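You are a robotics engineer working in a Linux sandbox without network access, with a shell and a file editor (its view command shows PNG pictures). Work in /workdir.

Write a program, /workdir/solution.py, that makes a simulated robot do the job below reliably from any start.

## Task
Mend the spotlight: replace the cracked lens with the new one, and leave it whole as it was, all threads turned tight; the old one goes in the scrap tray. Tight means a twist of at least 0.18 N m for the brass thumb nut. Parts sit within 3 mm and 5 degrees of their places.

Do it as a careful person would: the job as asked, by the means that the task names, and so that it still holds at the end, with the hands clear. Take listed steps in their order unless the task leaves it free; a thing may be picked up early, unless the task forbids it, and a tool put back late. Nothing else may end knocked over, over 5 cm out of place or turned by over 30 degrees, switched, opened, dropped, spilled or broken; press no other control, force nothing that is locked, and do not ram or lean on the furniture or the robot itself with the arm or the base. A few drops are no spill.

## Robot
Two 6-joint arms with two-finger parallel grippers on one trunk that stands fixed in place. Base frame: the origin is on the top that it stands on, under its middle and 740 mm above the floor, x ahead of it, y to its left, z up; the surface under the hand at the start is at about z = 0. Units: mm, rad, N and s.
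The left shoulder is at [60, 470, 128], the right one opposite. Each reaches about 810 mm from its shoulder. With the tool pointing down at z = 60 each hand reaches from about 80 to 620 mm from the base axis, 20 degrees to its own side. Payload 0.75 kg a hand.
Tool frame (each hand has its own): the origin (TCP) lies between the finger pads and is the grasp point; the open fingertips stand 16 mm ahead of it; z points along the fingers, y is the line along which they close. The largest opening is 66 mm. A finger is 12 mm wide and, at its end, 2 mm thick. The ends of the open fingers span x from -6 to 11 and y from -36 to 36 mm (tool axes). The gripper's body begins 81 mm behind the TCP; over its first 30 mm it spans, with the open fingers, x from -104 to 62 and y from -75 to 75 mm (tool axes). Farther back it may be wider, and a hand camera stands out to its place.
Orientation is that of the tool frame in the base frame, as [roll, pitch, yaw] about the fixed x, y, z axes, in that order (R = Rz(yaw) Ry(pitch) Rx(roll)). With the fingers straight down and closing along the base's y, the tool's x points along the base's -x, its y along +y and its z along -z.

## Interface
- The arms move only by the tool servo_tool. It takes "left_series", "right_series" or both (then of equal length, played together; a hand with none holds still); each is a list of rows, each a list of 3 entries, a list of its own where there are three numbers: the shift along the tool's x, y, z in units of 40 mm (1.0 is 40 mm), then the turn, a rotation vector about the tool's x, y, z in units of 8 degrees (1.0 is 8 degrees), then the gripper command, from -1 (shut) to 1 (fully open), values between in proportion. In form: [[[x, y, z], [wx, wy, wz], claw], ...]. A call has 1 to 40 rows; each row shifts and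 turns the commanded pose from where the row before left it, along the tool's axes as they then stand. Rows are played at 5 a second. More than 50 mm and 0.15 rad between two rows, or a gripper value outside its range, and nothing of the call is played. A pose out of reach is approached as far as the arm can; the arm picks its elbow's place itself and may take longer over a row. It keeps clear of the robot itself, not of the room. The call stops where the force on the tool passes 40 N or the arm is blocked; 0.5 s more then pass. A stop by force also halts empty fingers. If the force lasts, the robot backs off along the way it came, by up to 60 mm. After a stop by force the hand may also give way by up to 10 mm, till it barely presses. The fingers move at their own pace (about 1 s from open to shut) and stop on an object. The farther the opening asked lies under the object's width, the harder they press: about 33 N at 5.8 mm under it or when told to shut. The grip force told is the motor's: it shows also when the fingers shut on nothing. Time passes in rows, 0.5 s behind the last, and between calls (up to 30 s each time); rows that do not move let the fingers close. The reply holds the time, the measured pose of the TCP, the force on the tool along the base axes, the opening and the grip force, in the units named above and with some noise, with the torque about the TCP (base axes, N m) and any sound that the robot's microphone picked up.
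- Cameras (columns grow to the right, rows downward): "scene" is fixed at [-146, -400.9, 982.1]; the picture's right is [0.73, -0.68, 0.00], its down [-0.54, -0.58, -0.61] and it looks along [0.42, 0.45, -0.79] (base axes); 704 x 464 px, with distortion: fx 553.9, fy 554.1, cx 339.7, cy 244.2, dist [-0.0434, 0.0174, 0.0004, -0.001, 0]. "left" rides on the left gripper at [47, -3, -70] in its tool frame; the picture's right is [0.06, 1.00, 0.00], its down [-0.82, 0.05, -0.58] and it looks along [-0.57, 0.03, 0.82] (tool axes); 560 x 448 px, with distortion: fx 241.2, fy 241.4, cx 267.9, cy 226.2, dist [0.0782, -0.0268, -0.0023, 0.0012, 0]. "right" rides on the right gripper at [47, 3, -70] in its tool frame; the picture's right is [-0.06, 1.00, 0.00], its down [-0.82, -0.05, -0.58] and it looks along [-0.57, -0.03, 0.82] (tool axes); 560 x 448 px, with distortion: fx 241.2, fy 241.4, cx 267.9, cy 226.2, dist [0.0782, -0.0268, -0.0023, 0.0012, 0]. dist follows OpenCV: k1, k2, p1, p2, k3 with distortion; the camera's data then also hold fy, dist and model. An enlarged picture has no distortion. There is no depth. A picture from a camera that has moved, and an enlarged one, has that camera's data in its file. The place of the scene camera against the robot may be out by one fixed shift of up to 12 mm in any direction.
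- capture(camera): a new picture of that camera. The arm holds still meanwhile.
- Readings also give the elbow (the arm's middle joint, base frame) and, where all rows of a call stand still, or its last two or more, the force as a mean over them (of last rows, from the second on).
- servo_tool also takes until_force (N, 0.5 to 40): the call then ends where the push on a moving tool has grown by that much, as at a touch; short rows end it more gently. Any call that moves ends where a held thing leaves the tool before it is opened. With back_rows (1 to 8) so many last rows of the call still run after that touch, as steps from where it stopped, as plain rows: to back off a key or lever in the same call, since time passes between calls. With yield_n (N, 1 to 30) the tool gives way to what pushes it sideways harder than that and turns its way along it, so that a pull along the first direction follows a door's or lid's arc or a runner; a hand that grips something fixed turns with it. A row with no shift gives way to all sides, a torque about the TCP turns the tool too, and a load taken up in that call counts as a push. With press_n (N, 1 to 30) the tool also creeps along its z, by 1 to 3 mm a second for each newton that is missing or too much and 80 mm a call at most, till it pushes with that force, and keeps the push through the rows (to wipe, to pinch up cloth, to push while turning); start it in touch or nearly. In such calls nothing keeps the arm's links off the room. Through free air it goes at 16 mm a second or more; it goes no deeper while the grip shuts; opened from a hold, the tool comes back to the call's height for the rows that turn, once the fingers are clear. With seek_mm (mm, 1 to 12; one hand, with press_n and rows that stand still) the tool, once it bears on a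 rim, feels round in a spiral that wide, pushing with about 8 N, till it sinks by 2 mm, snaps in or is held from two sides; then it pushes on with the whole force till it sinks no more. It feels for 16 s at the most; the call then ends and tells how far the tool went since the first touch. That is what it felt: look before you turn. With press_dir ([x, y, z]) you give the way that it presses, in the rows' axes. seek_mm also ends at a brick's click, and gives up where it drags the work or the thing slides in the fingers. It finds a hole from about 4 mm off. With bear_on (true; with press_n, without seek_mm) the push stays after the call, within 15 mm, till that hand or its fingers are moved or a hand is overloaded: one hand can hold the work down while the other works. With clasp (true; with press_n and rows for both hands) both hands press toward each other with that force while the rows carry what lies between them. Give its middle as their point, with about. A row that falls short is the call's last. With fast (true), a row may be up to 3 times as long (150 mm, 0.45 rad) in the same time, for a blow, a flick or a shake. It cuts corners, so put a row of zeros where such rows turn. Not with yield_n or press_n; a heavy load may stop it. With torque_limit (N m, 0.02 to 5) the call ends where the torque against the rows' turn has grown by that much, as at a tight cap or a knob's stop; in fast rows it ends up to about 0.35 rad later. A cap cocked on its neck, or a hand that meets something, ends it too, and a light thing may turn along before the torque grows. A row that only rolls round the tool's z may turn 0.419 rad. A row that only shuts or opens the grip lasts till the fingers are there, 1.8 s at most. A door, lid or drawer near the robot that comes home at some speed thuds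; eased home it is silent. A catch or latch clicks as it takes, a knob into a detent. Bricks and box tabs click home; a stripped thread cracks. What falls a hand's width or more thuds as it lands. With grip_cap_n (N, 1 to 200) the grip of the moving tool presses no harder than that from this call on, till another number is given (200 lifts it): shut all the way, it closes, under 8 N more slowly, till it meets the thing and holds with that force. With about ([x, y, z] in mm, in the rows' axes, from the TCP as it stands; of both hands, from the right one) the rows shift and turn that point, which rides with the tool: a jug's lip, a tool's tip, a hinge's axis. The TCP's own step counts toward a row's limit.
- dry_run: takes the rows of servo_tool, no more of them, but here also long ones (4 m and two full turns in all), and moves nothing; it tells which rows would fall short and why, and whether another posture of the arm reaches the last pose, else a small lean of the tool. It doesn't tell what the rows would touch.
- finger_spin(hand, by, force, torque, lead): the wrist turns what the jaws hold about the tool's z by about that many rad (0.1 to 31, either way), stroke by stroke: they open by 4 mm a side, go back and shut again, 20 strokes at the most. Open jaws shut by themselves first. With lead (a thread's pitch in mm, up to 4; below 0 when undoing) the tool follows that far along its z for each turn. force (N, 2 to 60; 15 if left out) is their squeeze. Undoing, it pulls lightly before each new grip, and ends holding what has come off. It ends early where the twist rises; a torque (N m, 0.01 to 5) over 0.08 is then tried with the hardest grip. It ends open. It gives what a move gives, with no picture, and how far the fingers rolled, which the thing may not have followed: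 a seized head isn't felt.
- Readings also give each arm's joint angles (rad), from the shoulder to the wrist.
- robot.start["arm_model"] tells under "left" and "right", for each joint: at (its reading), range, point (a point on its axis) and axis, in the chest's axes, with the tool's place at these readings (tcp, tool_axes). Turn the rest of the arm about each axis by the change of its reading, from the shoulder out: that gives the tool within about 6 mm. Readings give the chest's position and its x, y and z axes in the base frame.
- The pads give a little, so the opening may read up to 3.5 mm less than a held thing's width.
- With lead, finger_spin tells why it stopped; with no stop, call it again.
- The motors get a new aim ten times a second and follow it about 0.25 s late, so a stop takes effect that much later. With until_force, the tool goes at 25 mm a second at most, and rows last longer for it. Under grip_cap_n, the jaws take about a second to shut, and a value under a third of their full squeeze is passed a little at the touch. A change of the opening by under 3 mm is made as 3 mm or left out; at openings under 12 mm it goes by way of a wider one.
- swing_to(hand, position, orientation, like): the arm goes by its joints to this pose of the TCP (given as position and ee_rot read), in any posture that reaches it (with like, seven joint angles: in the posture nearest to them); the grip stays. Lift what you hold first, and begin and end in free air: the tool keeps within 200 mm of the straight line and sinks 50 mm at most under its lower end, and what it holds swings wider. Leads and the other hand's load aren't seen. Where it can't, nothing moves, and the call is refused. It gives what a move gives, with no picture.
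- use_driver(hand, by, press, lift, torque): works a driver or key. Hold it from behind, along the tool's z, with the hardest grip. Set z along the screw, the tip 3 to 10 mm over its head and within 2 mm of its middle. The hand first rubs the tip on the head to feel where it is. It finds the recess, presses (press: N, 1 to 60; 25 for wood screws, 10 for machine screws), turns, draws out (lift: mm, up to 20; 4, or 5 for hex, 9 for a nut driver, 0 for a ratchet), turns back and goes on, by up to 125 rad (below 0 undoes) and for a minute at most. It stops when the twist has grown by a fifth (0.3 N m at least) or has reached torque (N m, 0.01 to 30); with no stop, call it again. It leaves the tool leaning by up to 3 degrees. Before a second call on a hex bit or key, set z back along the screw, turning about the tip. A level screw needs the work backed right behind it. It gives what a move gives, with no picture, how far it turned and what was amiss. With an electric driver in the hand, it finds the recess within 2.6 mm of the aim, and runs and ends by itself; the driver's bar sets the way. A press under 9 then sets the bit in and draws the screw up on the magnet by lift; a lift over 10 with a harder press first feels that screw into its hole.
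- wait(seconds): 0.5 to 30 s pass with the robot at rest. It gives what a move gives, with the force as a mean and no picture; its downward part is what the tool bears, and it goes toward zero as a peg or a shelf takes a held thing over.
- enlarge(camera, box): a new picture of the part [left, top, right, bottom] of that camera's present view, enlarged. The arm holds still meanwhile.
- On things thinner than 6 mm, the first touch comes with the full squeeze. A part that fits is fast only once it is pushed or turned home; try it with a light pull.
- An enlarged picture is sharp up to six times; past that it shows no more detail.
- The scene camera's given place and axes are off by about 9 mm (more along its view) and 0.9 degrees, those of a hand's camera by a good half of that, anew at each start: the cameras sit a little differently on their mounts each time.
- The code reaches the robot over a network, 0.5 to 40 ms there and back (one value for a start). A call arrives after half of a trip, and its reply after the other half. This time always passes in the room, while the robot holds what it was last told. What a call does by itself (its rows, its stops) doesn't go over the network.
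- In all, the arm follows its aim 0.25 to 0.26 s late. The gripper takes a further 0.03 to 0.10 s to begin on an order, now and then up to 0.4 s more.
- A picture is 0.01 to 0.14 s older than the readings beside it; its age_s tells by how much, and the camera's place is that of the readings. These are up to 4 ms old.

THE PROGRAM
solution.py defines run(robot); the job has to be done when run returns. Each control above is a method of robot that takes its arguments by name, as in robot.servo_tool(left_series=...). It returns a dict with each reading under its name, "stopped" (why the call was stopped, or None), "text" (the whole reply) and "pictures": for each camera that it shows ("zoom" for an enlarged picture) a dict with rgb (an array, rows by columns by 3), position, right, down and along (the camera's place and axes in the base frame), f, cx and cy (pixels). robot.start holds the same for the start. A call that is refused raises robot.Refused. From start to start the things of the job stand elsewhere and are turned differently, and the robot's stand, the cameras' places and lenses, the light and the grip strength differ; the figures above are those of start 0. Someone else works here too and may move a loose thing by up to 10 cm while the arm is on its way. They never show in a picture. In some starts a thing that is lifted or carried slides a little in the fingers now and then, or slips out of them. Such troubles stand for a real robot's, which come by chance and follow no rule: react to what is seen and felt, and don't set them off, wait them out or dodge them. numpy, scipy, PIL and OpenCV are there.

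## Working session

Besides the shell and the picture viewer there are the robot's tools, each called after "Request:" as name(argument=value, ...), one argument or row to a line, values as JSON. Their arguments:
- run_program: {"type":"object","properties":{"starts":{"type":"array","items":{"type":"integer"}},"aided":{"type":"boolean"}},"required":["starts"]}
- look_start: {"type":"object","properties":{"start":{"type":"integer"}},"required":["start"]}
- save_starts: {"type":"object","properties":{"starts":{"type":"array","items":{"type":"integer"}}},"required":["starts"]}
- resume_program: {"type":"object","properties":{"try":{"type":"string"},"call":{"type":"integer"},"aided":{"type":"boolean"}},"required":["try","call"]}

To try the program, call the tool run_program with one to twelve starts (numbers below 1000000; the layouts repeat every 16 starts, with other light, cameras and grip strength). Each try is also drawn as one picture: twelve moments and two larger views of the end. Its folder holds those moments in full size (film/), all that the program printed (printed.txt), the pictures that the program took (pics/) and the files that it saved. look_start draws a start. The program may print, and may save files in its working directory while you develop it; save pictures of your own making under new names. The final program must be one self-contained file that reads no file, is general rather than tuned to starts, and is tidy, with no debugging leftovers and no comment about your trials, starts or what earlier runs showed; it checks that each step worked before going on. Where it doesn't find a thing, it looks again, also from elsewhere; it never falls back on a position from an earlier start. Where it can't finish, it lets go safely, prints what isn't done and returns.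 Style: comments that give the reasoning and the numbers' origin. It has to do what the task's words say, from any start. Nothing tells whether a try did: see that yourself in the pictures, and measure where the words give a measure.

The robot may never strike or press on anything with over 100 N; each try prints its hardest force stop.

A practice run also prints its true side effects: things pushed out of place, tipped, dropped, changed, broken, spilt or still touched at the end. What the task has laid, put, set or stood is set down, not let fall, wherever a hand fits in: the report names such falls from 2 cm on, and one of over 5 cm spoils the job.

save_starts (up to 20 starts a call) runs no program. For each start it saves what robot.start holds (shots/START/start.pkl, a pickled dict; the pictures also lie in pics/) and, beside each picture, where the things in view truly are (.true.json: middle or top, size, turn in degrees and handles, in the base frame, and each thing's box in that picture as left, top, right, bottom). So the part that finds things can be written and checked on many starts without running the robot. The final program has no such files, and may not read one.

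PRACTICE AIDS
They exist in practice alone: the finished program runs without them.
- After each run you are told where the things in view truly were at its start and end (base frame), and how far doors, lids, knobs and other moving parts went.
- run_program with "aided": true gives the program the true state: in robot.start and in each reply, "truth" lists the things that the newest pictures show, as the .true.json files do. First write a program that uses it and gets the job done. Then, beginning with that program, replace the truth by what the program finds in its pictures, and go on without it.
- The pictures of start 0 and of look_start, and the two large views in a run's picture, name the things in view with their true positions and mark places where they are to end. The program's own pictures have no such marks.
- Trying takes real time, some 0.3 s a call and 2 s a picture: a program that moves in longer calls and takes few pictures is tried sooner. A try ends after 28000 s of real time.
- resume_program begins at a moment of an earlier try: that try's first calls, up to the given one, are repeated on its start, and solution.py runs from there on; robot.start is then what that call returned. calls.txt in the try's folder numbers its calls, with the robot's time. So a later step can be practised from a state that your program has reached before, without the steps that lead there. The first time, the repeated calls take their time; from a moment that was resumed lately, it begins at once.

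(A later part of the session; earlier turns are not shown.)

View /workdir/pics/a.png

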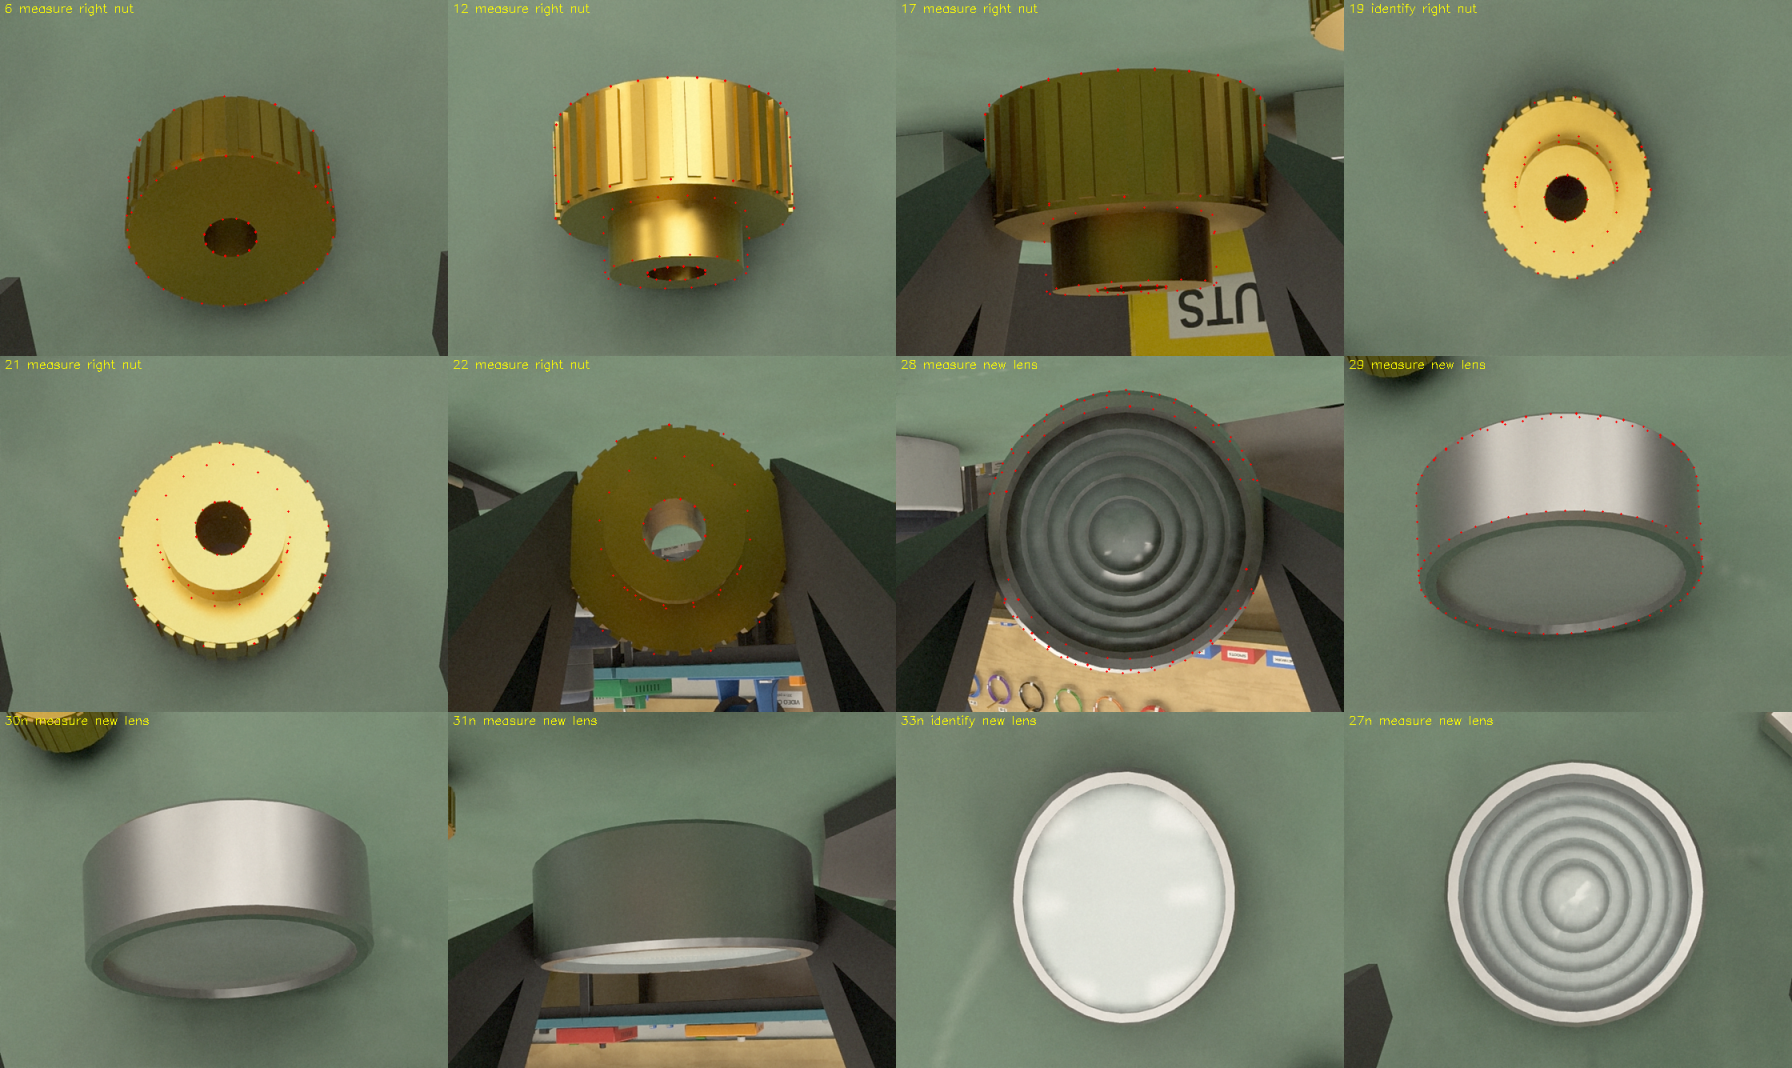

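```bash
cd /workdir/dev; ls; wc -l src/*.py; cat build.sh; cat src/a_geometry.py src/b_solids.py src/c_parts.py
```

```text
ba2.py
build.sh
core.py
devtools.py
ed.py
kview.py
lg
mont.py
old
plot.py
src
t20.py
t21.py
t22.py
t23.py
t30.py
t31.py
t31h.py
t32.py
t33.py
t34.py
t35.py
t36.py
t37.py
y1.py
y2.py
y3.py
y4.py
  154 src/a_geometry.py
  128 src/b_solids.py
   38 src/c_parts.py
  121 src/d_fit.py
  119 src/d_search.py
   93 src/e_arm.py
  266 src/f_control.py
  158 src/g_room.py
   48 src/g_turning.py
  300 src/h_job.py
  463 src/i_work.py
 1888 total
#!/bin/bash
# usage: build.sh [extra dev files]
cd /workdir/dev; cat src/*.py > core.py; cat core.py "$@" > /workdir/solution.py; python3 -m py_compile /workdir/solution.py
"""Mend the spotlight."""
import itertools

import cv2
import numpy as np
from scipy import ndimage
from scipy.spatial.distance import cdist
from scipy.spatial.transform import Rotation

# ---------------------------------------------------------------- poses (4 x 4, mm and rad)

UP = np.array([0., 0., 1.])
DEG = np.pi / 180


def rot(vector):
    return cv2.Rodrigues(np.asarray(vector, float))[0]


def rotvec(R):
    return Rotation.from_matrix(R).as_rotvec()


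def frame(R=np.eye(3), p=(0, 0, 0)):
    T = np.eye(4)
    T[:3, :3], T[:3, 3] = R, p
    return T


def shift(x=0., y=0., z=0.):
    return frame(p=(x, y, z))


def upright(x, y, z=0., yaw=0.):
    return frame(rot(UP * yaw), (x, y, z))


def turned(x=0., y=0., z=0.):
    """A turn by a rotation vector in degrees."""
    return frame(rot(np.array([x, y, z]) * DEG))


def raised(pose, height):
    return shift(z=height) @ pose


def backed(tool, distance):
    return tool @ shift(z=-distance)


def inv(T):
    return frame(T[:3, :3].T, -T[:3, :3].T @ T[:3, 3])


def apply(T, points):
    return np.asarray(points, float) @ T[:3, :3].T + T[:3, 3]


def gap(A, B):
    """Shift and turn, in the outer frame's axes, that take pose A to pose B."""
    return np.r_[B[:3, 3] - A[:3, 3], rotvec(B[:3, :3] @ A[:3, :3].T)]


def moved(T, step):
    """The inverse of gap: pose T after that shift and turn."""
    return frame(rot(step[3:]) @ T[:3, :3], T[:3, 3] + step[:3])


def yaw_of(T):
    return np.arctan2(T[1, 0] - T[0, 1], T[0, 0] + T[1, 1])


def tilt_of(T):
    """Degrees between a pose's z and the vertical."""
    return np.degrees(np.arccos(np.clip(T[2, 2], -1, 1)))


def lean_of(tool):
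    """The turn that takes fingers from straight down to where they point."""
    axis = np.cross(-UP, tool[:3, 2])
    return axis / np.sinc(np.arccos(np.clip(-tool[2, 2], -1, 1)) / np.pi)


def six(mm, degrees):
    """Spread of a pose: three lengths and three angles."""
    return np.r_[np.broadcast_to(mm, 3), np.broadcast_to(degrees, 3) * DEG]


def wrap(angle, period=2 * np.pi):
    return (angle + period / 2) % period - period / 2


def hand_down(x, y, z, yaw=0.):
    """Tool pose with the fingers straight down; at yaw 0 they close along y."""
    return frame(rot(UP * yaw) @ np.diag([-1., 1., -1.]), (x, y, z))


class Picture:
    """A picture with its lens. Whoever took it corrects pose (the camera's) and sets the rest."""

    def __init__(self, data):
        self.rgb = np.asarray(data['rgb'])
        self.f = np.array([data['f'], data.get('fy', data['f'])])
        self.centre = np.array([data['cx'], data['cy']])
        self.dist = np.asarray(data.get('dist', np.zeros(5)), float)
        self.size = np.array(self.rgb.shape[1::-1])
        u, _, v = np.linalg.svd(np.c_[data['right'], data['down'], data['along']])
        self.pose = frame(u @ v, data['position'])
        self.q = self.tool = self.tint = self.slopes = None
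        self.smooth = cv2.GaussianBlur(self.rgb.astype(np.float32), (0, 0), 0.7)
        self.free = np.ones(self.rgb.shape[:2], np.uint8)    # 0 where the fingers hide the view

    def project(self, points):
        """Pixels of world points."""
        X = apply(inv(self.pose), points)
        x, y = (X[..., i] / np.maximum(X[..., 2], 1e-3) for i in (0, 1))
        k1, k2, p1, p2, k3 = self.dist
        r2 = np.minimum(x * x + y * y, 2.5)      # the polynomial folds back beyond the corners
        g = 1 + r2 * (k1 + r2 * (k2 + r2 * k3))
        return np.stack([x * g + 2 * p1 * x * y + p2 * (r2 + 2 * x * x),
                         y * g + p1 * (r2 + 2 * y * y) + 2 * p2 * x * y], -1) * self.f + self.centre

    def rays(self, pixels):
        """Unit directions, in the world, through pixels."""
        n = (np.asarray(pixels, float).reshape(-1, 1, 2) - self.centre) / self.f
        n = cv2.undistortPoints(n, np.eye(3), self.dist).reshape(-1, 2)
        d = np.c_[n, np.ones(len(n))] @ self.pose[:3, :3].T
        return d / np.linalg.norm(d, axis=1, keepdims=True)

    def on_level(self, pixels, z):
        """World points at height z that show at these pixels."""
        d, eye = self.rays(pixels), self.pose[:3, 3]
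        return eye + d * ((z - eye[2]) / np.minimum(d[:, 2], -1e-3))[:, None]

    def box(self, points, margin):
        """The part of the picture, [left, top, right, bottom], that holds these world points."""
        u = self.project(points)
        low = np.clip(u.min(0) - margin, 0, self.size - 40)
        return [int(v) for v in np.r_[low, np.clip(u.max(0) + margin, low + 40, self.size)]]

    def shows(self, points, margin=3):
        """Which world points fall inside the picture and beside the fingers."""
        u = self.project(points)
        ok = ((u > margin) & (u < self.size - 1 - margin)).all(-1)
        return ok & (apply(inv(self.pose), points)[..., 2] > 10) & (self.at(self.free, u) > 0)

    def at(self, image, pixels):
        i = np.clip(np.round(pixels), 0, self.size - 1).astype(int)
        return image[i[..., 1], i[..., 0]]

    def sample(self, image, points):
        """What an image of the picture's size holds where the world points show."""
        return self.at(image, self.project(points))


# ---------------------------------------------------------------- solids and their edges

def along(a, b, spacing):
    """Points, with their direction, spread over the line from a to b."""
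    a, b = np.asarray(a, float), np.asarray(b, float)
    length = np.linalg.norm(b - a)
    n = int(length / spacing)
    return np.c_[a + ((np.arange(n) + .5) / max(n, 1))[:, None] * (b - a),
                 np.tile((b - a) / length, (n, 1))]


def around(x, y, z, r, spacing):
    """Points, with their direction, spread over a level circle."""
    n = max(12, int(2 * np.pi * r / spacing))
    a = (np.arange(n) + .5) * 2 * np.pi / n
    c, s = np.cos(a), np.sin(a)
    return np.c_[x + r * c, y + r * s, z + 0 * a, -s, c, 0 * a]


def carried(T, edges):
    return np.c_[apply(T, edges[:, :3]), edges[:, 3:] @ T[:3, :3].T]


SKIN = 0.04     # mm that a solid is shrunk by, so that it doesn't hide its own edges


class Block:
    """A box with upright bores (x, y, r). With no spacing it only hides other things."""

    def __init__(self, a, b, bores=(), pose=np.eye(4), spacing=5.):
        self.lo, self.hi = np.minimum(a, b).astype(float), np.maximum(a, b).astype(float)
        self.bores, self.pose = bores, pose
        lines = [np.zeros((0, 6))]
        for axis in range(3 if spacing else 0):
            for corner in ((0, 0), (0, 1), (1, 0), (1, 1)):
                ends = [np.where(np.insert(corner, axis, end), self.hi, self.lo) for end in (0, 1)]
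                lines.append(along(*ends, spacing))
        for x, y, r in bores if spacing else ():
            lines += [around(x, y, z, r, .7 * spacing) for z in (self.lo[2], self.hi[2])]
        self.lines = np.vstack(lines)

    def edges(self, eye):
        return self.lines

    def span(self, eye, rays):
        """Where each ray eye + t * ray enters and leaves."""
        a, b = (self.lo + SKIN - eye) / rays, (self.hi - SKIN - eye) / rays
        return np.minimum(a, b).max(1), np.maximum(a, b).min(1)


class Plate(Block):
    """A dark box with bevelled edges. Of a bevel, the lower edge stands out against what lies
    behind it, and the upper one where the side below it is in view."""

    def __init__(self, a, b, bevel, bores=()):
        super().__init__(a, b, bores, spacing=0)
        self.rims = []
        for axis in (0, 1):
            for way, wall in ((-1, self.lo[axis]), (1, self.hi[axis])):
                def rim(inset, z):
                    ends = np.array([self.lo + 1, self.hi - 1])
                    ends[:, axis], ends[:, 2] = wall - way * inset, z
                    return along(*ends, 4.)
                facing = np.vstack([rim(bevel, self.hi[2]), rim(0, self.lo[2] + bevel)])
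                self.rims.append((axis, way, wall, facing, rim(0, self.hi[2] - bevel)))
        self.lines = np.vstack([self.lines] + [around(x, y, z, r, min(3., r / 2))
                                               for x, y, r in bores for z in (self.lo[2], self.hi[2])])
        self.hi[2] -= bevel

    def edges(self, eye):
        return np.vstack([self.lines] + [facing if way * (eye[axis] - wall) > 0 else far
                                         for axis, way, wall, facing, far in self.rims])


class Tube:
    """An upright cylinder, solid or with a bore."""

    def __init__(self, r, z0, z1, bore=0., pose=np.eye(4), spacing=3., rims=True):
        self.r, self.z, self.pose, self.spacing = r, (z0, z1), pose, spacing
        self.bores = [(0, 0, bore)] if bore else []
        self.lines = np.vstack([np.zeros((0, 6))] + [around(0, 0, z, radius, spacing) for z in self.z
                                                     for radius in (r, bore) if radius and rims])

    def edges(self, eye):
        distance = np.hypot(eye[0], eye[1])
        if distance < 1.5 * self.r:
            return self.lines
        flanks = np.arctan2(eye[1], eye[0]) + np.arccos(self.r / distance) * np.array([-1, 1])
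        return np.vstack([self.lines] + [
            along(*[(self.r * np.cos(a), self.r * np.sin(a), z) for z in self.z], self.spacing)
            for a in flanks])

    def span(self, eye, rays):
        a, b = (rays[:, :2] ** 2).sum(1), rays[:, :2] @ eye[:2]
        root = np.sqrt(np.maximum(b * b - a * (eye[:2] @ eye[:2] - (self.r - SKIN) ** 2), 0))
        low, high = (self.z[0] + SKIN - eye[2]) / rays[:, 2], (self.z[1] - SKIN - eye[2]) / rays[:, 2]
        return (np.maximum((-b - root) / a, np.minimum(low, high)),
                np.minimum((-b + root) / a, np.maximum(low, high)))


def first_hit(things, eye, points):
    """The share of the way from eye to each point that is free of the things, a list of (solids, pose)."""
    free = np.ones(len(points))
    for solids, pose in things:
        for solid in solids:
            back = inv(pose @ solid.pose)
            start = apply(back, eye)
            rays = apply(back, points) - start
            rays[np.abs(rays) < 1e-9] = 1e-9
            enter, leave = solid.span(start, rays)
            leave = np.minimum(leave, 1)
            hit = (enter < leave) & (leave > 0)
            for x, y, r in solid.bores:
                off = [np.hypot(*(start[:2] - (x, y) + t[:, None] * rays[:, :2]).T) for t in (enter, leave)]
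                hit &= np.maximum(*off) > r + 2 * SKIN
            free[hit] = np.minimum(free, enter)[hit]
    return free


def edges_in_view(picture, things, others=()):
    """World points and directions of the things' edges that the picture should show."""
    eye = picture.pose[:3, 3]
    edges = np.vstack([carried(pose @ solid.pose, solid.edges(apply(inv(pose @ solid.pose), eye)))
                       for solids, pose in things for solid in solids])
    edges = edges[picture.shows(edges[:, :3])]
    return edges[first_hit(list(things) + list(others), eye, edges[:, :3]) == 1]


# ---------------------------------------------------------------- the spotlight's parts
# Sizes are measured from pictures. Each part's origin is the middle of its underside, the body's lies
# on the table, and the studs stand on the y axis.

SIDES = (-1, 1)
STUD_Y, STUD_TOP = 60., 164.
DECK_Z, SEAT_TOP, SHADE_Z, NUT_Z = 125., 131., 148., 152.
TRAY_FLOOR = 4.
THREAD_TOP, PITCH = 158., 1.        # above the thread the stud is a plain pilot; M6

BODY = [Plate((-42.5, -75, 116.8), (42.5, 75, DECK_Z), 1.1),
        Block((-39, -84.4, 0), (39, 84.4, 4), spacing=8),       # foot plate
        Block((-40, -54, 10), (40, 54, 117), spacing=0),        # housing
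        Block((-12, -66, 4), (12, 66, 95), spacing=0),          # yoke
        Tube(31, DECK_Z, SEAT_TOP, bore=27.6, spacing=4),       # the lens's seat
        Tube(19.85, DECK_Z, DECK_Z + .1, spacing=6)]            # reflector
for stud in (shift(y=-STUD_Y), shift(y=STUD_Y)):
    BODY += [Tube(3, DECK_Z, STUD_TOP - 2.4, pose=stud, spacing=2),
             Tube(2, STUD_TOP - .01, STUD_TOP, pose=stud, spacing=1)]

LENS = [Tube(26, 1.2, 16.6), Tube(25, 17.8, 17.9, bore=22.9, spacing=4)]      # its rim is bevelled

STUD_HOLES = [(0, side * STUD_Y, 3.95) for side in SIDES]
RETAINER = [Block((-27.75, -73.1, 18), (27.75, 73.1, 23), [(0, 0, 21.05)] + STUD_HOLES, spacing=4)]
RETAINER += [Block((-27.75, side * 47.2, 0), (27.75, side * 73.1, 18)) for side in SIDES]

SHADE = [Plate((-27.9, -73.1, 0), (27.9, 73.1, 4), .25, [(0, 0, 22)] + STUD_HOLES)]
for half in (upright(0, 0), upright(0, 0, 0, np.pi)):       # a long flap, a short one and a hinge pin
    SHADE += [Block((-.95, -28.8, 0), (.95, 28.8, 47.3), pose=half @ frame(rot((0, .249, 0)), (26.1, 0, 6))),
              Block((-19.85, 25.6, 4), (19.85, 28, 29.4), pose=half),
              Tube(.5, -19.7, 19.7, pose=half @ frame(rot((np.pi / 2, 0, 0)), (25.2, 0, 7.25)), spacing=5)]

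NUT = [Tube(13, 16.8, 16.9, bore=3.33), Tube(13.2, 6.4, 16, rims=False), Tube(13.3, 6.3, 6.4, spacing=6),   # head
       Tube(8, 0, 6.3), Tube(3.33, -.1, 0, spacing=4)]         # the foot and the bore's end in it

TRAY = [Block(side * np.array(a), side * np.array(b), pose=shift(z=15), spacing=4) for side in SIDES       # its walls
        for a, b in (((57, -75, -15), (60, 75, 15)), ((-60, 72, -15), (60, 75, 15)))]
```

```bash
cd /workdir/dev; cat src/d_fit.py src/d_search.py
```

```text
# ---------------------------------------------------------------- fitting a pose to edges

def edge_directions(picture, edges):
    """Pixels of edge points and the unit direction of the edge there."""
    u = picture.project(edges[:, :3])
    t = picture.project(edges[:, :3] + .1 * edges[:, 3:]) - u
    return u, t / np.maximum(np.linalg.norm(t, axis=1, keepdims=True), 1e-9)


def nearest_edges(picture, u, t, reach):
    """Looks across each edge point for a step in colour: its offset (pixels), weight, normal."""
    normal = np.c_[-t[:, 1], t[:, 0]]
    steps = np.arange(-int(2.5 * reach + 2), int(2.5 * reach + 2) + .1, .5)
    across = (u[:, None] + steps[:, None] * normal[:, None]).astype(np.float32)
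    colour = np.mean([cv2.remap(picture.smooth, across + (k * t[:, None]).astype(np.float32), None,
                                cv2.INTER_LINEAR, borderMode=cv2.BORDER_REPLICATE)
                      for k in range(-2, 3)], axis=0)      # along the edge, against the grain
    slope = np.linalg.norm(colour[:, 2:] - colour[:, :-2], axis=2)
    a, b, c = slope[:, :-2], slope[:, 1:-1], slope[:, 2:]
    place = steps[2:-2] + .25 * (a - c) / np.minimum(a - 2 * b + c, -1e-6)
    # The parts are black, so a step counts by its size against the root of the brightness.
    strength = b * 5 / np.sqrt(colour[:, 2:-2].mean(2) + 4)
    strength = np.where((b > a) & (b >= c) & (strength > .8), np.minimum(strength, 8), 0)
    best = (strength * np.exp(-.5 * (np.clip(place, -99, 99) / reach) ** 2)).argmax(1)
    rows = np.arange(len(u))
    weight = np.minimum(strength[rows, best], 6) / 6
    return np.where(weight > 0, place[rows, best], 0), weight, normal


class Fit:
    """Outcome of fit_edges: the world motion found, how well the edges agree, how sure it is."""

    def __init__(self, motion, score=0., count=0, information=np.zeros((6, 6))):
        self.motion, self.score, self.count, self.information = motion, score, count, information
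    def __repr__(self): return f'fit({self.score:.2f} n{self.count})'  #D


def fit_edges(picture, edges_at, pivot, sigma, reaches):
    """Moves a model till its edges lie on the picture's.

    edges_at(motion) gives the model's visible edges after a world motion. sigma (mm, rad) is how far
    it is likely to be off, about the pivot; reaches are the shrinking search widths in pixels.
    """
    total, prior = np.zeros(6), np.diag(1 / np.asarray(sigma, float) ** 2)
    centre = shift(*pivot)
    motion = np.eye(4)
    for reach in reaches:
        edges = edges_at(motion)
        if len(edges) < 12:
            return Fit(motion)
        points = edges[:, :3]
        u, t = edge_directions(picture, edges)
        offset, weight, normal = nearest_edges(picture, u, t, reach)
        slide = np.stack([((picture.project(points + .01 * axis) - u) * normal).sum(1) * 100
                          for axis in np.eye(3)], 1)
        J = np.c_[slide, np.cross(points - pivot - total[:3], slide)]
        step = np.zeros(6)
        for _ in range(5):
            w = weight / (1 + ((offset - J @ step) / (.6 * reach)) ** 2) / max(1., reach) ** 2
            information = J.T @ (J * w[:, None])
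            step = np.linalg.solve(information + prior, J.T @ (w * offset) - prior @ total)
        total = gap(centre, moved(moved(centre, total), step))
        motion = moved(centre, total) @ inv(centre)
    score = np.mean(weight * np.exp(-.5 * ((offset - J @ step) / .8) ** 2))
    return Fit(motion, score, len(edges), information)


def edge_maps(picture, edges):
    """How much more the picture changes across each of 12 directions than across the others,
    with the edge points' pixels and the direction of each."""
    if picture.slopes is None:
        root = np.sqrt(cv2.GaussianBlur(picture.smooth, (0, 0), 1.3) + 4) * 10
        gx, gy = cv2.Sobel(root, -1, 1, 0) / 8, cv2.Sobel(root, -1, 0, 1) / 8
        maps = np.array([np.minimum(np.linalg.norm(gx * np.cos(a) + gy * np.sin(a), axis=2), 5)
                         for a in np.arange(12) * 15 * DEG], np.float32) * picture.free
        picture.slopes = maps - maps.mean(0)
    u, t = edge_directions(picture, edges)
    return picture.slopes, u, np.round(np.arctan2(t[:, 0], -t[:, 1]) / (15 * DEG)).astype(int) % 12


def slide_search(picture, edges, span):
    """World motion (a turn about the camera) that best lays edges on the picture, within span px,
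    and how much speaks for it."""
    if len(edges) < 12:
        return np.eye(4), 0.
    maps, u, bins = edge_maps(picture, edges)
    votes = np.zeros((2 * span + 1,) * 2, np.float32)
    for (x, y), k in zip(np.round(u).astype(int) - span, bins):
        patch = maps[k, max(y, 0):y + len(votes), max(x, 0):x + len(votes)]
        votes[max(-y, 0):, max(-x, 0):][:patch.shape[0], :patch.shape[1]] += patch
    best = np.array(np.unravel_index(votes.argmax(), votes.shape))[::-1] - span
    a, b = picture.rays([u.mean(0), u.mean(0) + best])
    eye = shift(*picture.pose[:3, 3])
    return eye @ frame(rot(np.cross(a, b))) @ inv(eye), votes.max() / np.sqrt(len(u))


def shift_search(picture, edges, reach):
    """The shifts, up to reach mm each way, that best lay edges close to the camera on the picture."""
    maps, _, bins = edge_maps(picture, edges)
    maps = ndimage.gaussian_filter(maps, (0, 2.5, 2.5))     # a step of 1 mm is some 7 px
    shifts = np.stack(np.meshgrid(*[np.arange(-reach, reach + 1.)] * 3, indexing='ij'), -1)
    votes = sum(picture.sample(maps[k], point + shifts) for point, k in zip(edges[:, :3], bins))
    peaks = votes == ndimage.maximum_filter(votes, 5)
    return [shift(*way) for way in shifts[peaks][np.argsort(-votes[peaks])[:6]]]


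WIDE, NARROW = (8, 6, 4, 3, 2, 1.5, 1.2, 1), (3, 2, 1.5, 1.2, 1)


def fit_things(picture, things, pivot, sigma, reaches=NARROW, others=(), span=0):
    """Fits things, a list of (solids, pose) that move as one; others only hide them."""
    first = slide_search(picture, edges_in_view(picture, things, others), span)[0] if span else np.eye(4)

    def edges_at(motion):
        return edges_in_view(picture, [(s, motion @ first @ pose) for s, pose in things], others)

    fit = fit_edges(picture, edges_at, apply(first, pivot), sigma, reaches)
    fit.motion = fit.motion @ first
    return fit



# ---------------------------------------------------------------- finding things by colour and outline

def grid(xs, ys, z=0.):
    """Points [i, j] at xs[i], ys[j]."""
    return np.stack(np.broadcast_arrays(np.asarray(xs)[:, None], np.asarray(ys)[None], z), -1).astype(float)


def chroma(picture):
    """Log of red and of blue over green: shadows leave it alone and a colour cast only shifts it."""
    colour = np.log(cv2.GaussianBlur(picture.smooth, (0, 0), 1.) + 3)
    return colour[..., [0, 2]] - colour[..., [1]]


def table_chroma(picture):
    """The commonest colour among the greener part of the top in front of the robot."""
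    points = grid(np.arange(40, 600, 12), np.arange(-560, 560, 12)).reshape(-1, 3)
    values = picture.sample(chroma(picture), points[picture.shows(points)])
    values = values[values.sum(1) <= np.percentile(values.sum(1), 60)]
    near = np.linalg.norm(values[::5, None] - values, axis=2) < .06
    return values[near[near.sum(1).argmax()]].mean(0)


# Each of these marks the pixels of one kind. tint is the chroma less the table's: about (.3, .15) for
# what is grey, black or white, with much less blue for yellow and brown, and over 1 in red for the tray.

def is_table(picture):
    return np.linalg.norm(picture.tint, axis=2) < .14


def is_object(picture):
    return ~is_table(picture) & ~is_red(picture)


def is_red(picture):
    return picture.tint[..., 0] > .9


def is_bright(picture):
    red = picture.smooth[..., 0]
    return is_object(picture) & (red > 1.3 * np.percentile(red[is_table(picture)], 75))


def outline_search(picture, part, z, middle, reach):
    """Likely poses of a part that stands at height z, best first, as (score, pose).

    The picture is laid flat at the height of the part's face. A score of 1 means that the face has the
    part's colour all over, and a band round it nowhere.
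    """
    cell = max(2., part.radius / 30)
    half = int((part.radius + 12) / cell) + 1
    span = np.arange(-int(reach / cell) - half, int(reach / cell) + half + 1) * cell
    points = grid(middle[0] + span, middle[1] + span, z + part.face_z)
    evidence = np.where(picture.sample(part.colour(picture), points), 1, -1) * picture.shows(points)
    local = grid(*[np.arange(-half, half + 1) * cell] * 2)
    yaws = [0.] if part.round else np.arange(-90, 90, 5) * DEG
    scores = []
    for yaw in yaws:
        face = part.face(*np.moveaxis(apply(upright(0, 0, 0, -yaw), local)[..., :2], -1, 0))
        ring = ndimage.binary_dilation(face, iterations=round(10 / cell)) & ~ndimage.binary_dilation(face)
        scores.append(cv2.filter2D(evidence.astype(np.float32), -1, (face / face.sum() - ring / ring.sum()) / 2,
                                   borderType=cv2.BORDER_CONSTANT))
    best, turn = np.max(scores, 0), np.argmax(scores, 0)
    peaks = (best == ndimage.maximum_filter(best, 15)) & (best > .25)
    peaks &= np.hypot(span[:, None], span) <= reach
    found = [(best[i, j], upright(*points[i, j, :2], z, yaws[turn[i, j]])) for i, j in np.argwhere(peaks)]
    return sorted(found, key=lambda f: -f[0])[:12]


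def disc(radius):
    return lambda x, y: np.hypot(x, y) < radius


def oblong(half_x, half_y, bore=-1.):
    return lambda x, y: (abs(x) < half_x) & (abs(y) < half_y) & (np.hypot(x, y) > bore)


class Part:
    """A thing of the job.

    face(x, y) marks the level face, face_z above its underside, by which it is looked for.
    To be fitted it is gripped where it is width wide, with the TCP grip_z above its underside and
    turned by grip_yaw (None: any way). seat is its pose in the spotlight, and depth how far it sinks
    there from where it could first catch. tipped lists the turns from upright to the other ways in which
    it can lie, and pinches the places where it can then be gripped: (a pose that closes along y, width).
    """

    def __init__(self, name, solids, size, face, face_z, colour=is_object, width=0., grip_z=0., grip_yaw=None,
                 seat=None, depth=0., tipped=(), pinches=()):
        self.name, self.solids, self.size = name, solids, np.array(size, float)
        self.face, self.face_z, self.colour = face, face_z, colour
        self.width, self.grip_z, self.grip_yaw, self.pinches = width, grip_z, grip_yaw, pinches
        self.seat, self.depth, self.seated = seat, depth, seat is not None
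        self.round = size[0] == size[1]
        self.radius = size[0] / 2 if self.round else np.hypot(size[0], size[1]) / 2
        self.outline = np.vstack([apply(solid.pose, solid.edges(np.zeros(3))[:, :3]) for solid in solids])
        self.rests = [np.eye(4)] + [raised(turn, -apply(turn, self.outline)[:, 2].min()) for turn in tipped]
        self.pose = self.held = None        # where it lies loose, or where it is in the tool frame
        self.last = None                    # where it went missing

    def corners(self, pose):
        return apply(pose, list(itertools.product(*[(-s / 2, s / 2) for s in self.size[:2]], (0, self.size[2]))))

    def middle(self, pose):
        return apply(pose, (0, 0, self.face_z))

    def centre(self, pose):
        return apply(pose, (0, 0, self.size[2] / 2))

    def bottom(self, pose):
        return apply(pose, self.outline)[:, 2].min()

    def stands(self, pose):
        """Whether that is upright on the table."""
        return tilt_of(pose) < 8 and pose[2, 3] < 10

    def lose(self, pose):
        self.last, self.pose, self.seated = pose, None, False
```

```bash
cd /workdir/dev; cat src/e_arm.py src/f_control.py
```

```text
# ---------------------------------------------------------------- an arm and its hand camera

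JOINTS = [0, 1, 3, 4, 5, 6]     # of the seven readings, the third is no joint

# A finger's outline in the tool frame, y counted from half the opening.
TIP_NEAR, TIP_BACK, TIP_FAR = (8.2, 0., 17.1), (8., 1.5, 17.7), (-1.6, -.1, 17.)
ROOT_FAR, ROOT_BACK = (-15.4, 3.7, -20.), (13.6, 13.4, -10.)
TIP_PIVOT = np.array([0., 0., 10.])


def finger_points(points, width, side):
    return (np.array(points, float) + (0, width / 2, 0)) * (1, side, 1)


def finger_edges(width):
    lines = [(TIP_NEAR, TIP_FAR, .8), (TIP_FAR, ROOT_FAR, 1.3), (TIP_BACK, ROOT_BACK, 1.3)]
    return np.vstack([along(*finger_points([a, b], width, side), spacing)[1:-1]
                      for a, b, spacing in lines for side in SIDES])


def fit_fingers(picture, width):
    """Where the fingers are seen to be, in a picture whose pose is given in the tool frame."""
    edges = finger_edges(width)

    def fit_from(first):
        def edges_at(motion):
            shown = carried(motion @ first, edges)
            return shown[picture.shows(shown[:, :3])]

        fit = fit_edges(picture, edges_at, apply(first, TIP_PIVOT), six(4., 2.), WIDE[1:])
        fit.motion = fit.motion @ first
        return fit

    # The camera sits some 5 mm off its given place, and more along its view.
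    return max(map(fit_from, shift_search(picture, edges, 18)), key=lambda fit: fit.score)


def finger_mask(picture, width):
    """Marks what the fingers and their carriages cover of a hand camera's picture."""
    outline = [TIP_BACK, TIP_NEAR, TIP_FAR, ROOT_FAR, (-24, 5, -48), (-24, 5, -95), (-24, 70, -95), (17, 70, -26),
               (16.5, 19.5, -24)]
    for side in SIDES:
        corners = finger_points(outline, width, side)
        rim = np.linspace(corners, np.roll(corners, -1, 0), 8, axis=1).reshape(-1, 3)
        pixels = np.round(np.clip(picture.project(apply(picture.tool, rim)), -9999, 9999)).astype(np.int32)
        cv2.fillPoly(picture.free, [pixels], 0)
        cv2.polylines(picture.free, [pixels], True, 0, 7)


class Chain:
    """Forward and inverse kinematics from robot.start['arm_model']."""

    def __init__(self, start, side):
        model = start['arm_model'][side]
        self.at, self.range, self.point, axis = (np.array(model[k], float)[JOINTS]
                                                 for k in ('at', 'range', 'point', 'axis'))
        self.axis = axis / np.linalg.norm(axis, axis=1, keepdims=True)
        self.chest = shift(*start['chest position'])
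        u, _, v = np.linalg.svd(np.array(model['tool_axes']).T)
        self.tcp = frame(u @ v, model['tcp'])

    def forward(self, q):
        """The tool's pose, and each joint's axis and a point on it."""
        T, axes, points = self.chest, [], []
        for axis, point, angle in zip(self.axis, self.point, q - self.at):
            axes.append(T[:3, :3] @ axis)
            points.append(apply(T, point))
            R = rot(axis * angle)
            T = T @ frame(R, point - R @ point)
        return T @ self.tcp, np.array(axes), np.array(points)

    def jacobian(self, q, point=None):
        T, axes, points = self.forward(q)
        return np.c_[np.cross(axes, (T[:3, 3] if point is None else point) - points), axes].T

    def inverse(self, T, q):
        """Joint angles near q that reach T, or None."""
        for _ in range(30):
            error = gap(self.forward(q)[0], T)
            if np.abs(error[:3]).max() < .01 and np.abs(error[3:]).max() < 1e-4:
                return q
            step = np.linalg.lstsq(self.jacobian(q), error, rcond=None)[0]
            q = q + step * min(1, .4 / np.abs(step).max())
        return None

    def weights(self, q):
        """Torque (N m) of the arm's weight at each joint, for links of about 0.8 kg each."""
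        T, axes, points = self.forward(q)
        links = [(1, (points[1] + points[2]) / 2), (3, points[3]), (5, apply(T, (0, 0, -110)))]
        return np.array([sum(axes[j] @ np.cross(middle - points[j], -8e-3 * UP)
                             for last, middle in links if j <= last) for j in range(6)])



class Mishap(Exception):
    """A step went wrong and may be tried again."""


class Trouble(Exception):
    """The job can't be finished."""


# The arm's lengths are those of robot.start['arm_model'].
UPPER_ARM, FOREARM, HAND = 306., 300., 200.
REACH = UPPER_ARM + FOREARM - 16    # shoulder to wrist, with some left for corrections
NEAREST = 170.                      # shoulder to wrist, seen from above
WOUND = 2.8                         # rad that the wrist is rolled either way; its stops are at 3.05
OPEN = 66.
SPOT_PIVOT = np.array([0., 0., 150.])


class Arm:
    """One arm. Its readings come from the motors and are off by some mm and degrees, so it learns
    its errors from pictures of the spotlight and of its own fingers. Poses called true include them."""

    # Likely size of the errors: joint zeros, sag (rad per N m), camera mount, spotlight's x, y and yaw.
    PRIOR = np.r_[np.array([.3, 1.5, 1.5, 2.5, 2.5, 2.5]) * DEG, [.004] * 4, six(6., .5), [30, 30, 10 * DEG]]

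    def __init__(self, robot, side):
        self.robot, self.side = robot, side
        self.chain = Chain(robot.start, side)
        self.shoulder = self.chain.forward(self.chain.at)[2][1]
        self.errors, self.spot_guess, self.sightings = np.zeros(19), np.eye(4), []
        self.origin = np.eye(4)
        self.claw, self.load, self.gripped = 1., None, 0.
        self.take(robot.start)
        self.aim = self.read.copy()     # the commanded pose, in the readings' terms
        self.home = self.tool
        self.view = Picture(robot.start['pictures'][side])
        self.told_mount = inv(self.read) @ self.view.pose
        self.table = table_chroma(self.view)
        self.prepare(self.place(self.view))

    # -- readings

    def take(self, reply):
        self.reply = reply
        self.read = self.origin @ frame(Rotation.from_euler('xyz', reply[self.side + '_ee_rot']).as_matrix(),
                                        reply[self.side + '_position'])
        # Joint angles and pose are both rounded; together they are finer than either.
        q = np.array(reply[self.side + '_joint angles'])[JOINTS]
        J = self.chain.jacobian(q)
        JW = J.T / six(.1, .04) ** 2
        self.q = q + np.linalg.solve(JW @ J + np.eye(6) / 6e-4 ** 2, JW @ gap(self.chain.forward(q)[0], self.read))
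        self.width = reply[self.side + '_width']
        self.force, self.moment = (np.array(reply[self.side + k]) for k in ('_wrist_force', '_moment'))

    def slack(self, weights):
        return self.errors[:6] + np.r_[0, self.errors[6:10], 0] * weights

    def tool_at(self, q):
        return self.chain.forward(q + self.slack(self.chain.weights(q)))[0]

    @property
    def tool(self):
        return self.tool_at(self.q)

    @property
    def height(self):
        return self.tool[2, 3]

    @property
    def mount(self):
        return moved(self.told_mount, self.errors[10:16])

    @property
    def spot(self):
        x, y, yaw = self.errors[16:]
        return moved(self.spot_guess, np.array([x, y, 0, 0, 0, yaw]))

    def bearing(self, point):
        """The yaw at which the wrist is unrolled over that point."""
        return np.arctan2(point[1] - self.shoulder[1], point[0] - self.shoulder[0])

    def rolled(self, point, roll):
        return hand_down(*point, self.bearing(point) - roll)

    def posture(self, poses):
        """For tool poses: the wrist, the elbow, the wrist's roll, and the mm left before the arm gets
        to one of its limits. The roll grows as the tool turns clockwise, seen from above."""
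        ahead, across = poses[:, :3, 2], poses[:, :3, 1]
        wrist = poses[:, :3, 3] - HAND * ahead
        length = np.linalg.norm(wrist - self.shoulder, axis=1, keepdims=True)
        out = (wrist - self.shoulder) / length
        up = UP - out * out[:, 2:]
        run = (length ** 2 + UPPER_ARM ** 2 - FOREARM ** 2) / (2 * length)
        elbow = self.shoulder + run * out + (np.sqrt(np.maximum(UPPER_ARM ** 2 - run ** 2, 0))
                                             * up / np.linalg.norm(up, axis=1, keepdims=True))
        hinge = np.cross(wrist - elbow, ahead)
        bend = np.arctan2(np.linalg.norm(hinge, axis=1), ((wrist - elbow) * ahead).sum(1))
        roll = np.arctan2((np.cross(hinge, across) * ahead).sum(1), (hinge * across).sum(1))
        # The wrist bends by 2.2 rad at most. Nearly straight or bent back, it would spin the forearm.
        twist = np.arctan2(np.hypot(hinge[:, 2], (hinge * out).sum(1)), (hinge * np.cross(UP, out)).sum(1))
        leeway = np.min([2.5 * (REACH - length[:, 0]), np.linalg.norm((wrist - self.shoulder)[:, :2], axis=1) - NEAREST,
                         200 * (WOUND + .05 - abs(roll)), 500 * (2.14 - bend), 150 * (bend - .5), 60 * (2 - twist)], 0)
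        return wrist, elbow, roll, leeway

    def roll_at(self, pose):
        return self.posture(pose[None])[2][0]

    def reaches(self, pose):
        return self.posture(pose[None])[3][0] > 0

    # -- calibration

    def learn(self, picture, seen, fit, on_arm):
        """Adds a sighting (the pose seen of the spotlight's or the fingers' pivot) and solves anew."""
        floor = six(.25, (.15, .25, .1)) if on_arm else six(.05, .1)     # what the models leave unexplained
        spread = np.linalg.inv(fit.information + np.diag(six(30., 20.) ** -2)) + np.diag(floor ** 2)
        self.sightings.append((picture.q if on_arm else None, self.chain.weights(picture.q),
                               inv(picture.pose) @ seen, np.linalg.inv(spread)))
        for _ in range(3):
            A = np.diag(self.PRIOR ** -2.)
            b = -A @ self.errors
            for sighting in self.sightings:
                miss, J = self.miss(*sighting[:3])
                weight = sighting[3] / max(1., np.sqrt(miss @ sighting[3] @ miss) / 4)     # outliers count less
                A += J.T @ weight @ J
                b -= J.T @ weight @ miss
            self.errors += np.linalg.solve(A, b)

    def miss(self, q, weights, seen):
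        """How far a sighting lies from where it should, and how that changes with the errors."""
        J = np.zeros((6, 19))
        if q is None:
            tool, expected = np.eye(4), shift(*TIP_PIVOT)
        else:
            q = q + self.slack(weights)
            tool, expected = self.chain.forward(q)[0], self.spot @ shift(*SPOT_PIVOT)
            J[:, :6] = self.chain.jacobian(q, expected[:3, 3])
            J[:, 6:10] = J[:, 1:5] * weights[1:5]
            J[(0, 1, 5), (16, 17, 18)] = -1
        camera, axes = tool @ self.mount, tool[:3, :3]
        J[:3, 10:13] = J[3:, 13:16] = axes
        J[:3, 13:16] = np.cross(axes.T, expected[:3, 3] - camera[:3, 3]).T
        return gap(expected, camera @ seen), J

    def adopt(self, spot):
        """Shifts this arm's world so that the spotlight stands where the other arm has it."""
        motion = spot @ inv(self.spot)
        self.origin, self.chain.chest, self.aim = (motion @ T for T in (self.origin, self.chain.chest, self.aim))
        self.shoulder, self.spot_guess, self.errors[16:] = apply(motion, self.shoulder), spot, 0
        self.take(self.reply)

    def learn_fingers(self):
        """The fingers' edges tie the camera to the tool."""
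        picture = self.look(apply(self.tool, finger_edges(self.width)[:, :3]), 45)
        picture.pose, picture.free[:] = self.mount, 1
        fit = fit_fingers(picture, self.width)
        log('fingers', self.side, fit, gap(shift(*TIP_PIVOT), fit.motion @ shift(*TIP_PIVOT)) * KK)  #D
        keep('fingers', picture, S=fit.motion, width=self.width)  #D
        if fit.score > .8:
            self.learn(picture, fit.motion @ shift(*TIP_PIVOT), fit, False)
        return fit.score > .8

    # -- pictures

    def look(self, points=None, margin=10):
        """A picture of the hand camera, enlarged round the world points if there are any."""
        self.take(self.robot.wait(seconds=.5))      # the picture is older than the readings
        if points is not None:
            box = self.view.box(apply(self.view.pose @ inv(self.tool @ self.mount), points), margin)
            return self.prepare(self.place(Picture(self.robot.enlarge(camera=self.side, box=box)['pictures']['zoom'])))
        picture = self.prepare(self.place(Picture(self.robot.capture(camera=self.side)['pictures'][self.side])))
        if self.load:
            outline = picture.project(apply(self.tool @ self.load.held, self.load.outline))
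            cv2.fillConvexPoly(picture.free, cv2.convexHull(np.clip(outline, -9999, 9999).astype(np.int32)), 0)
        return picture

    def place(self, picture):
        picture.q = self.q if picture.q is None else picture.q
        picture.tool = self.tool_at(picture.q)
        picture.pose = picture.tool @ self.mount
        return picture

    def prepare(self, picture):
        finger_mask(picture, self.width)
        picture.tint = chroma(picture) - self.table
        return picture

    # -- motion

    def play(self, aims, step=25., turn=.12, **options):
        """Sends the command straight through the aims, step mm or turn rad a row at most.
        False if one of the options ended the call."""
        rows = []
        for aim in aims:
            way = gap(self.aim, aim)
            count = int(np.ceil(max(1, np.linalg.norm(way[:3]) / step, np.linalg.norm(way[3:]) / turn)))
            for _ in range(count):
                ahead = moved(self.aim, way / count)
                local = inv(self.aim) @ ahead
                rows.append([(local[:3, 3] / 40).tolist(), (rotvec(local[:3, :3]) / (8 * DEG)).tolist(), self.claw])
                self.aim = ahead
        for first in range(0, len(rows), 40):
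            self.take(self.robot.servo_tool(**{self.side + '_series': rows[first:first + 40]}, **options))
            if self.reply['stopped']:
                self.aim = self.read.copy()
            if self.load and self.width < max(self.gripped - 7, self.gripped / 2):
                part, self.load = self.load, None
                part.lose(self.tool @ part.held)
                raise Mishap(f'the {part.name} has left the fingers')
            if self.reply['stopped']:
                if not options:
                    raise Mishap('a move was stopped: ' + str(self.reply['stopped']))
                return False
        return True

    def go(self, poses, step=25.):
        """Moves through true poses; friction leaves it a few mm off the last."""
        aims, q = [], self.q
        for pose in poses:
            q = self.chain.inverse(pose, q)
            if q is None:
                raise Mishap('a pose is out of reach')
            aims.append(self.chain.forward(q - self.slack(self.chain.weights(q)))[0])
        self.play(aims, step)
        # The command itself is never told. Friction pulls now this way, now that, so on average the
        # arm comes to rest on it.
        self.aim = moved(self.aim, .2 * gap(self.aim, self.read))

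    def nudge(self, way, step=4., **options):
        """Shifts the command by a world shift, and a turn if there is one."""
        return self.play([moved(self.aim, np.r_[way, np.zeros(6 - len(way))])], step, **options)

    def glide(self, pose, stages=(.5, .65, 1.)):
        """Goes ahead to a true pose in stages, each making up for most of what it is off to the side.
        Joints that stick follow small corrections only while they are on the move anyway."""
        for share in stages:
            way = gap(self.tool, pose)
            ahead = pose[:3, 2] * (way[:3] @ pose[:3, 2])
            self.nudge(np.r_[share * ahead + .8 * (way[:3] - ahead), .7 * way[3:]], 5.)
        return gap(self.tool, pose)

    def sink(self, floor, step=2.5):
        """Goes on down till the tool bears on something; False if it gets to floor without that."""
        stalled = 0.
        while self.height > floor:
            before = self.height
            self.nudge(-step * UP)
            stalled = max(0., stalled + step - 1.5 * (before - self.height))
            log('      sink', self.tool[:3, 3], round(stalled, 1), self.force)  #D
            # Friction alone reads up to about 5 N; each mm of stall presses with some 3 N.
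            if stalled > (1.5 if self.force[2] > 9 else 4 if self.force[2] > 5 else 8):
                return True
        return False

    def rise(self, height, step=8.):
        self.nudge(max(0., height - self.height) * UP, step)

    def roll(self, angle, way=(0, 0, 0), turn=.4, **options):
        """Rolls about the tool's z, clockwise from above if positive, while shifting by way."""
        return self.play([shift(*np.multiply(way, k / 2)) @ self.aim @ upright(0, 0, 0, angle * k / 2)
                          for k in (1, 2)], 25., turn, **options)

    def grip(self, width, **options):
        self.claw = float(np.clip(2 * width / OPEN - 1, -1, 1))
        self.play([self.aim], **options)
```

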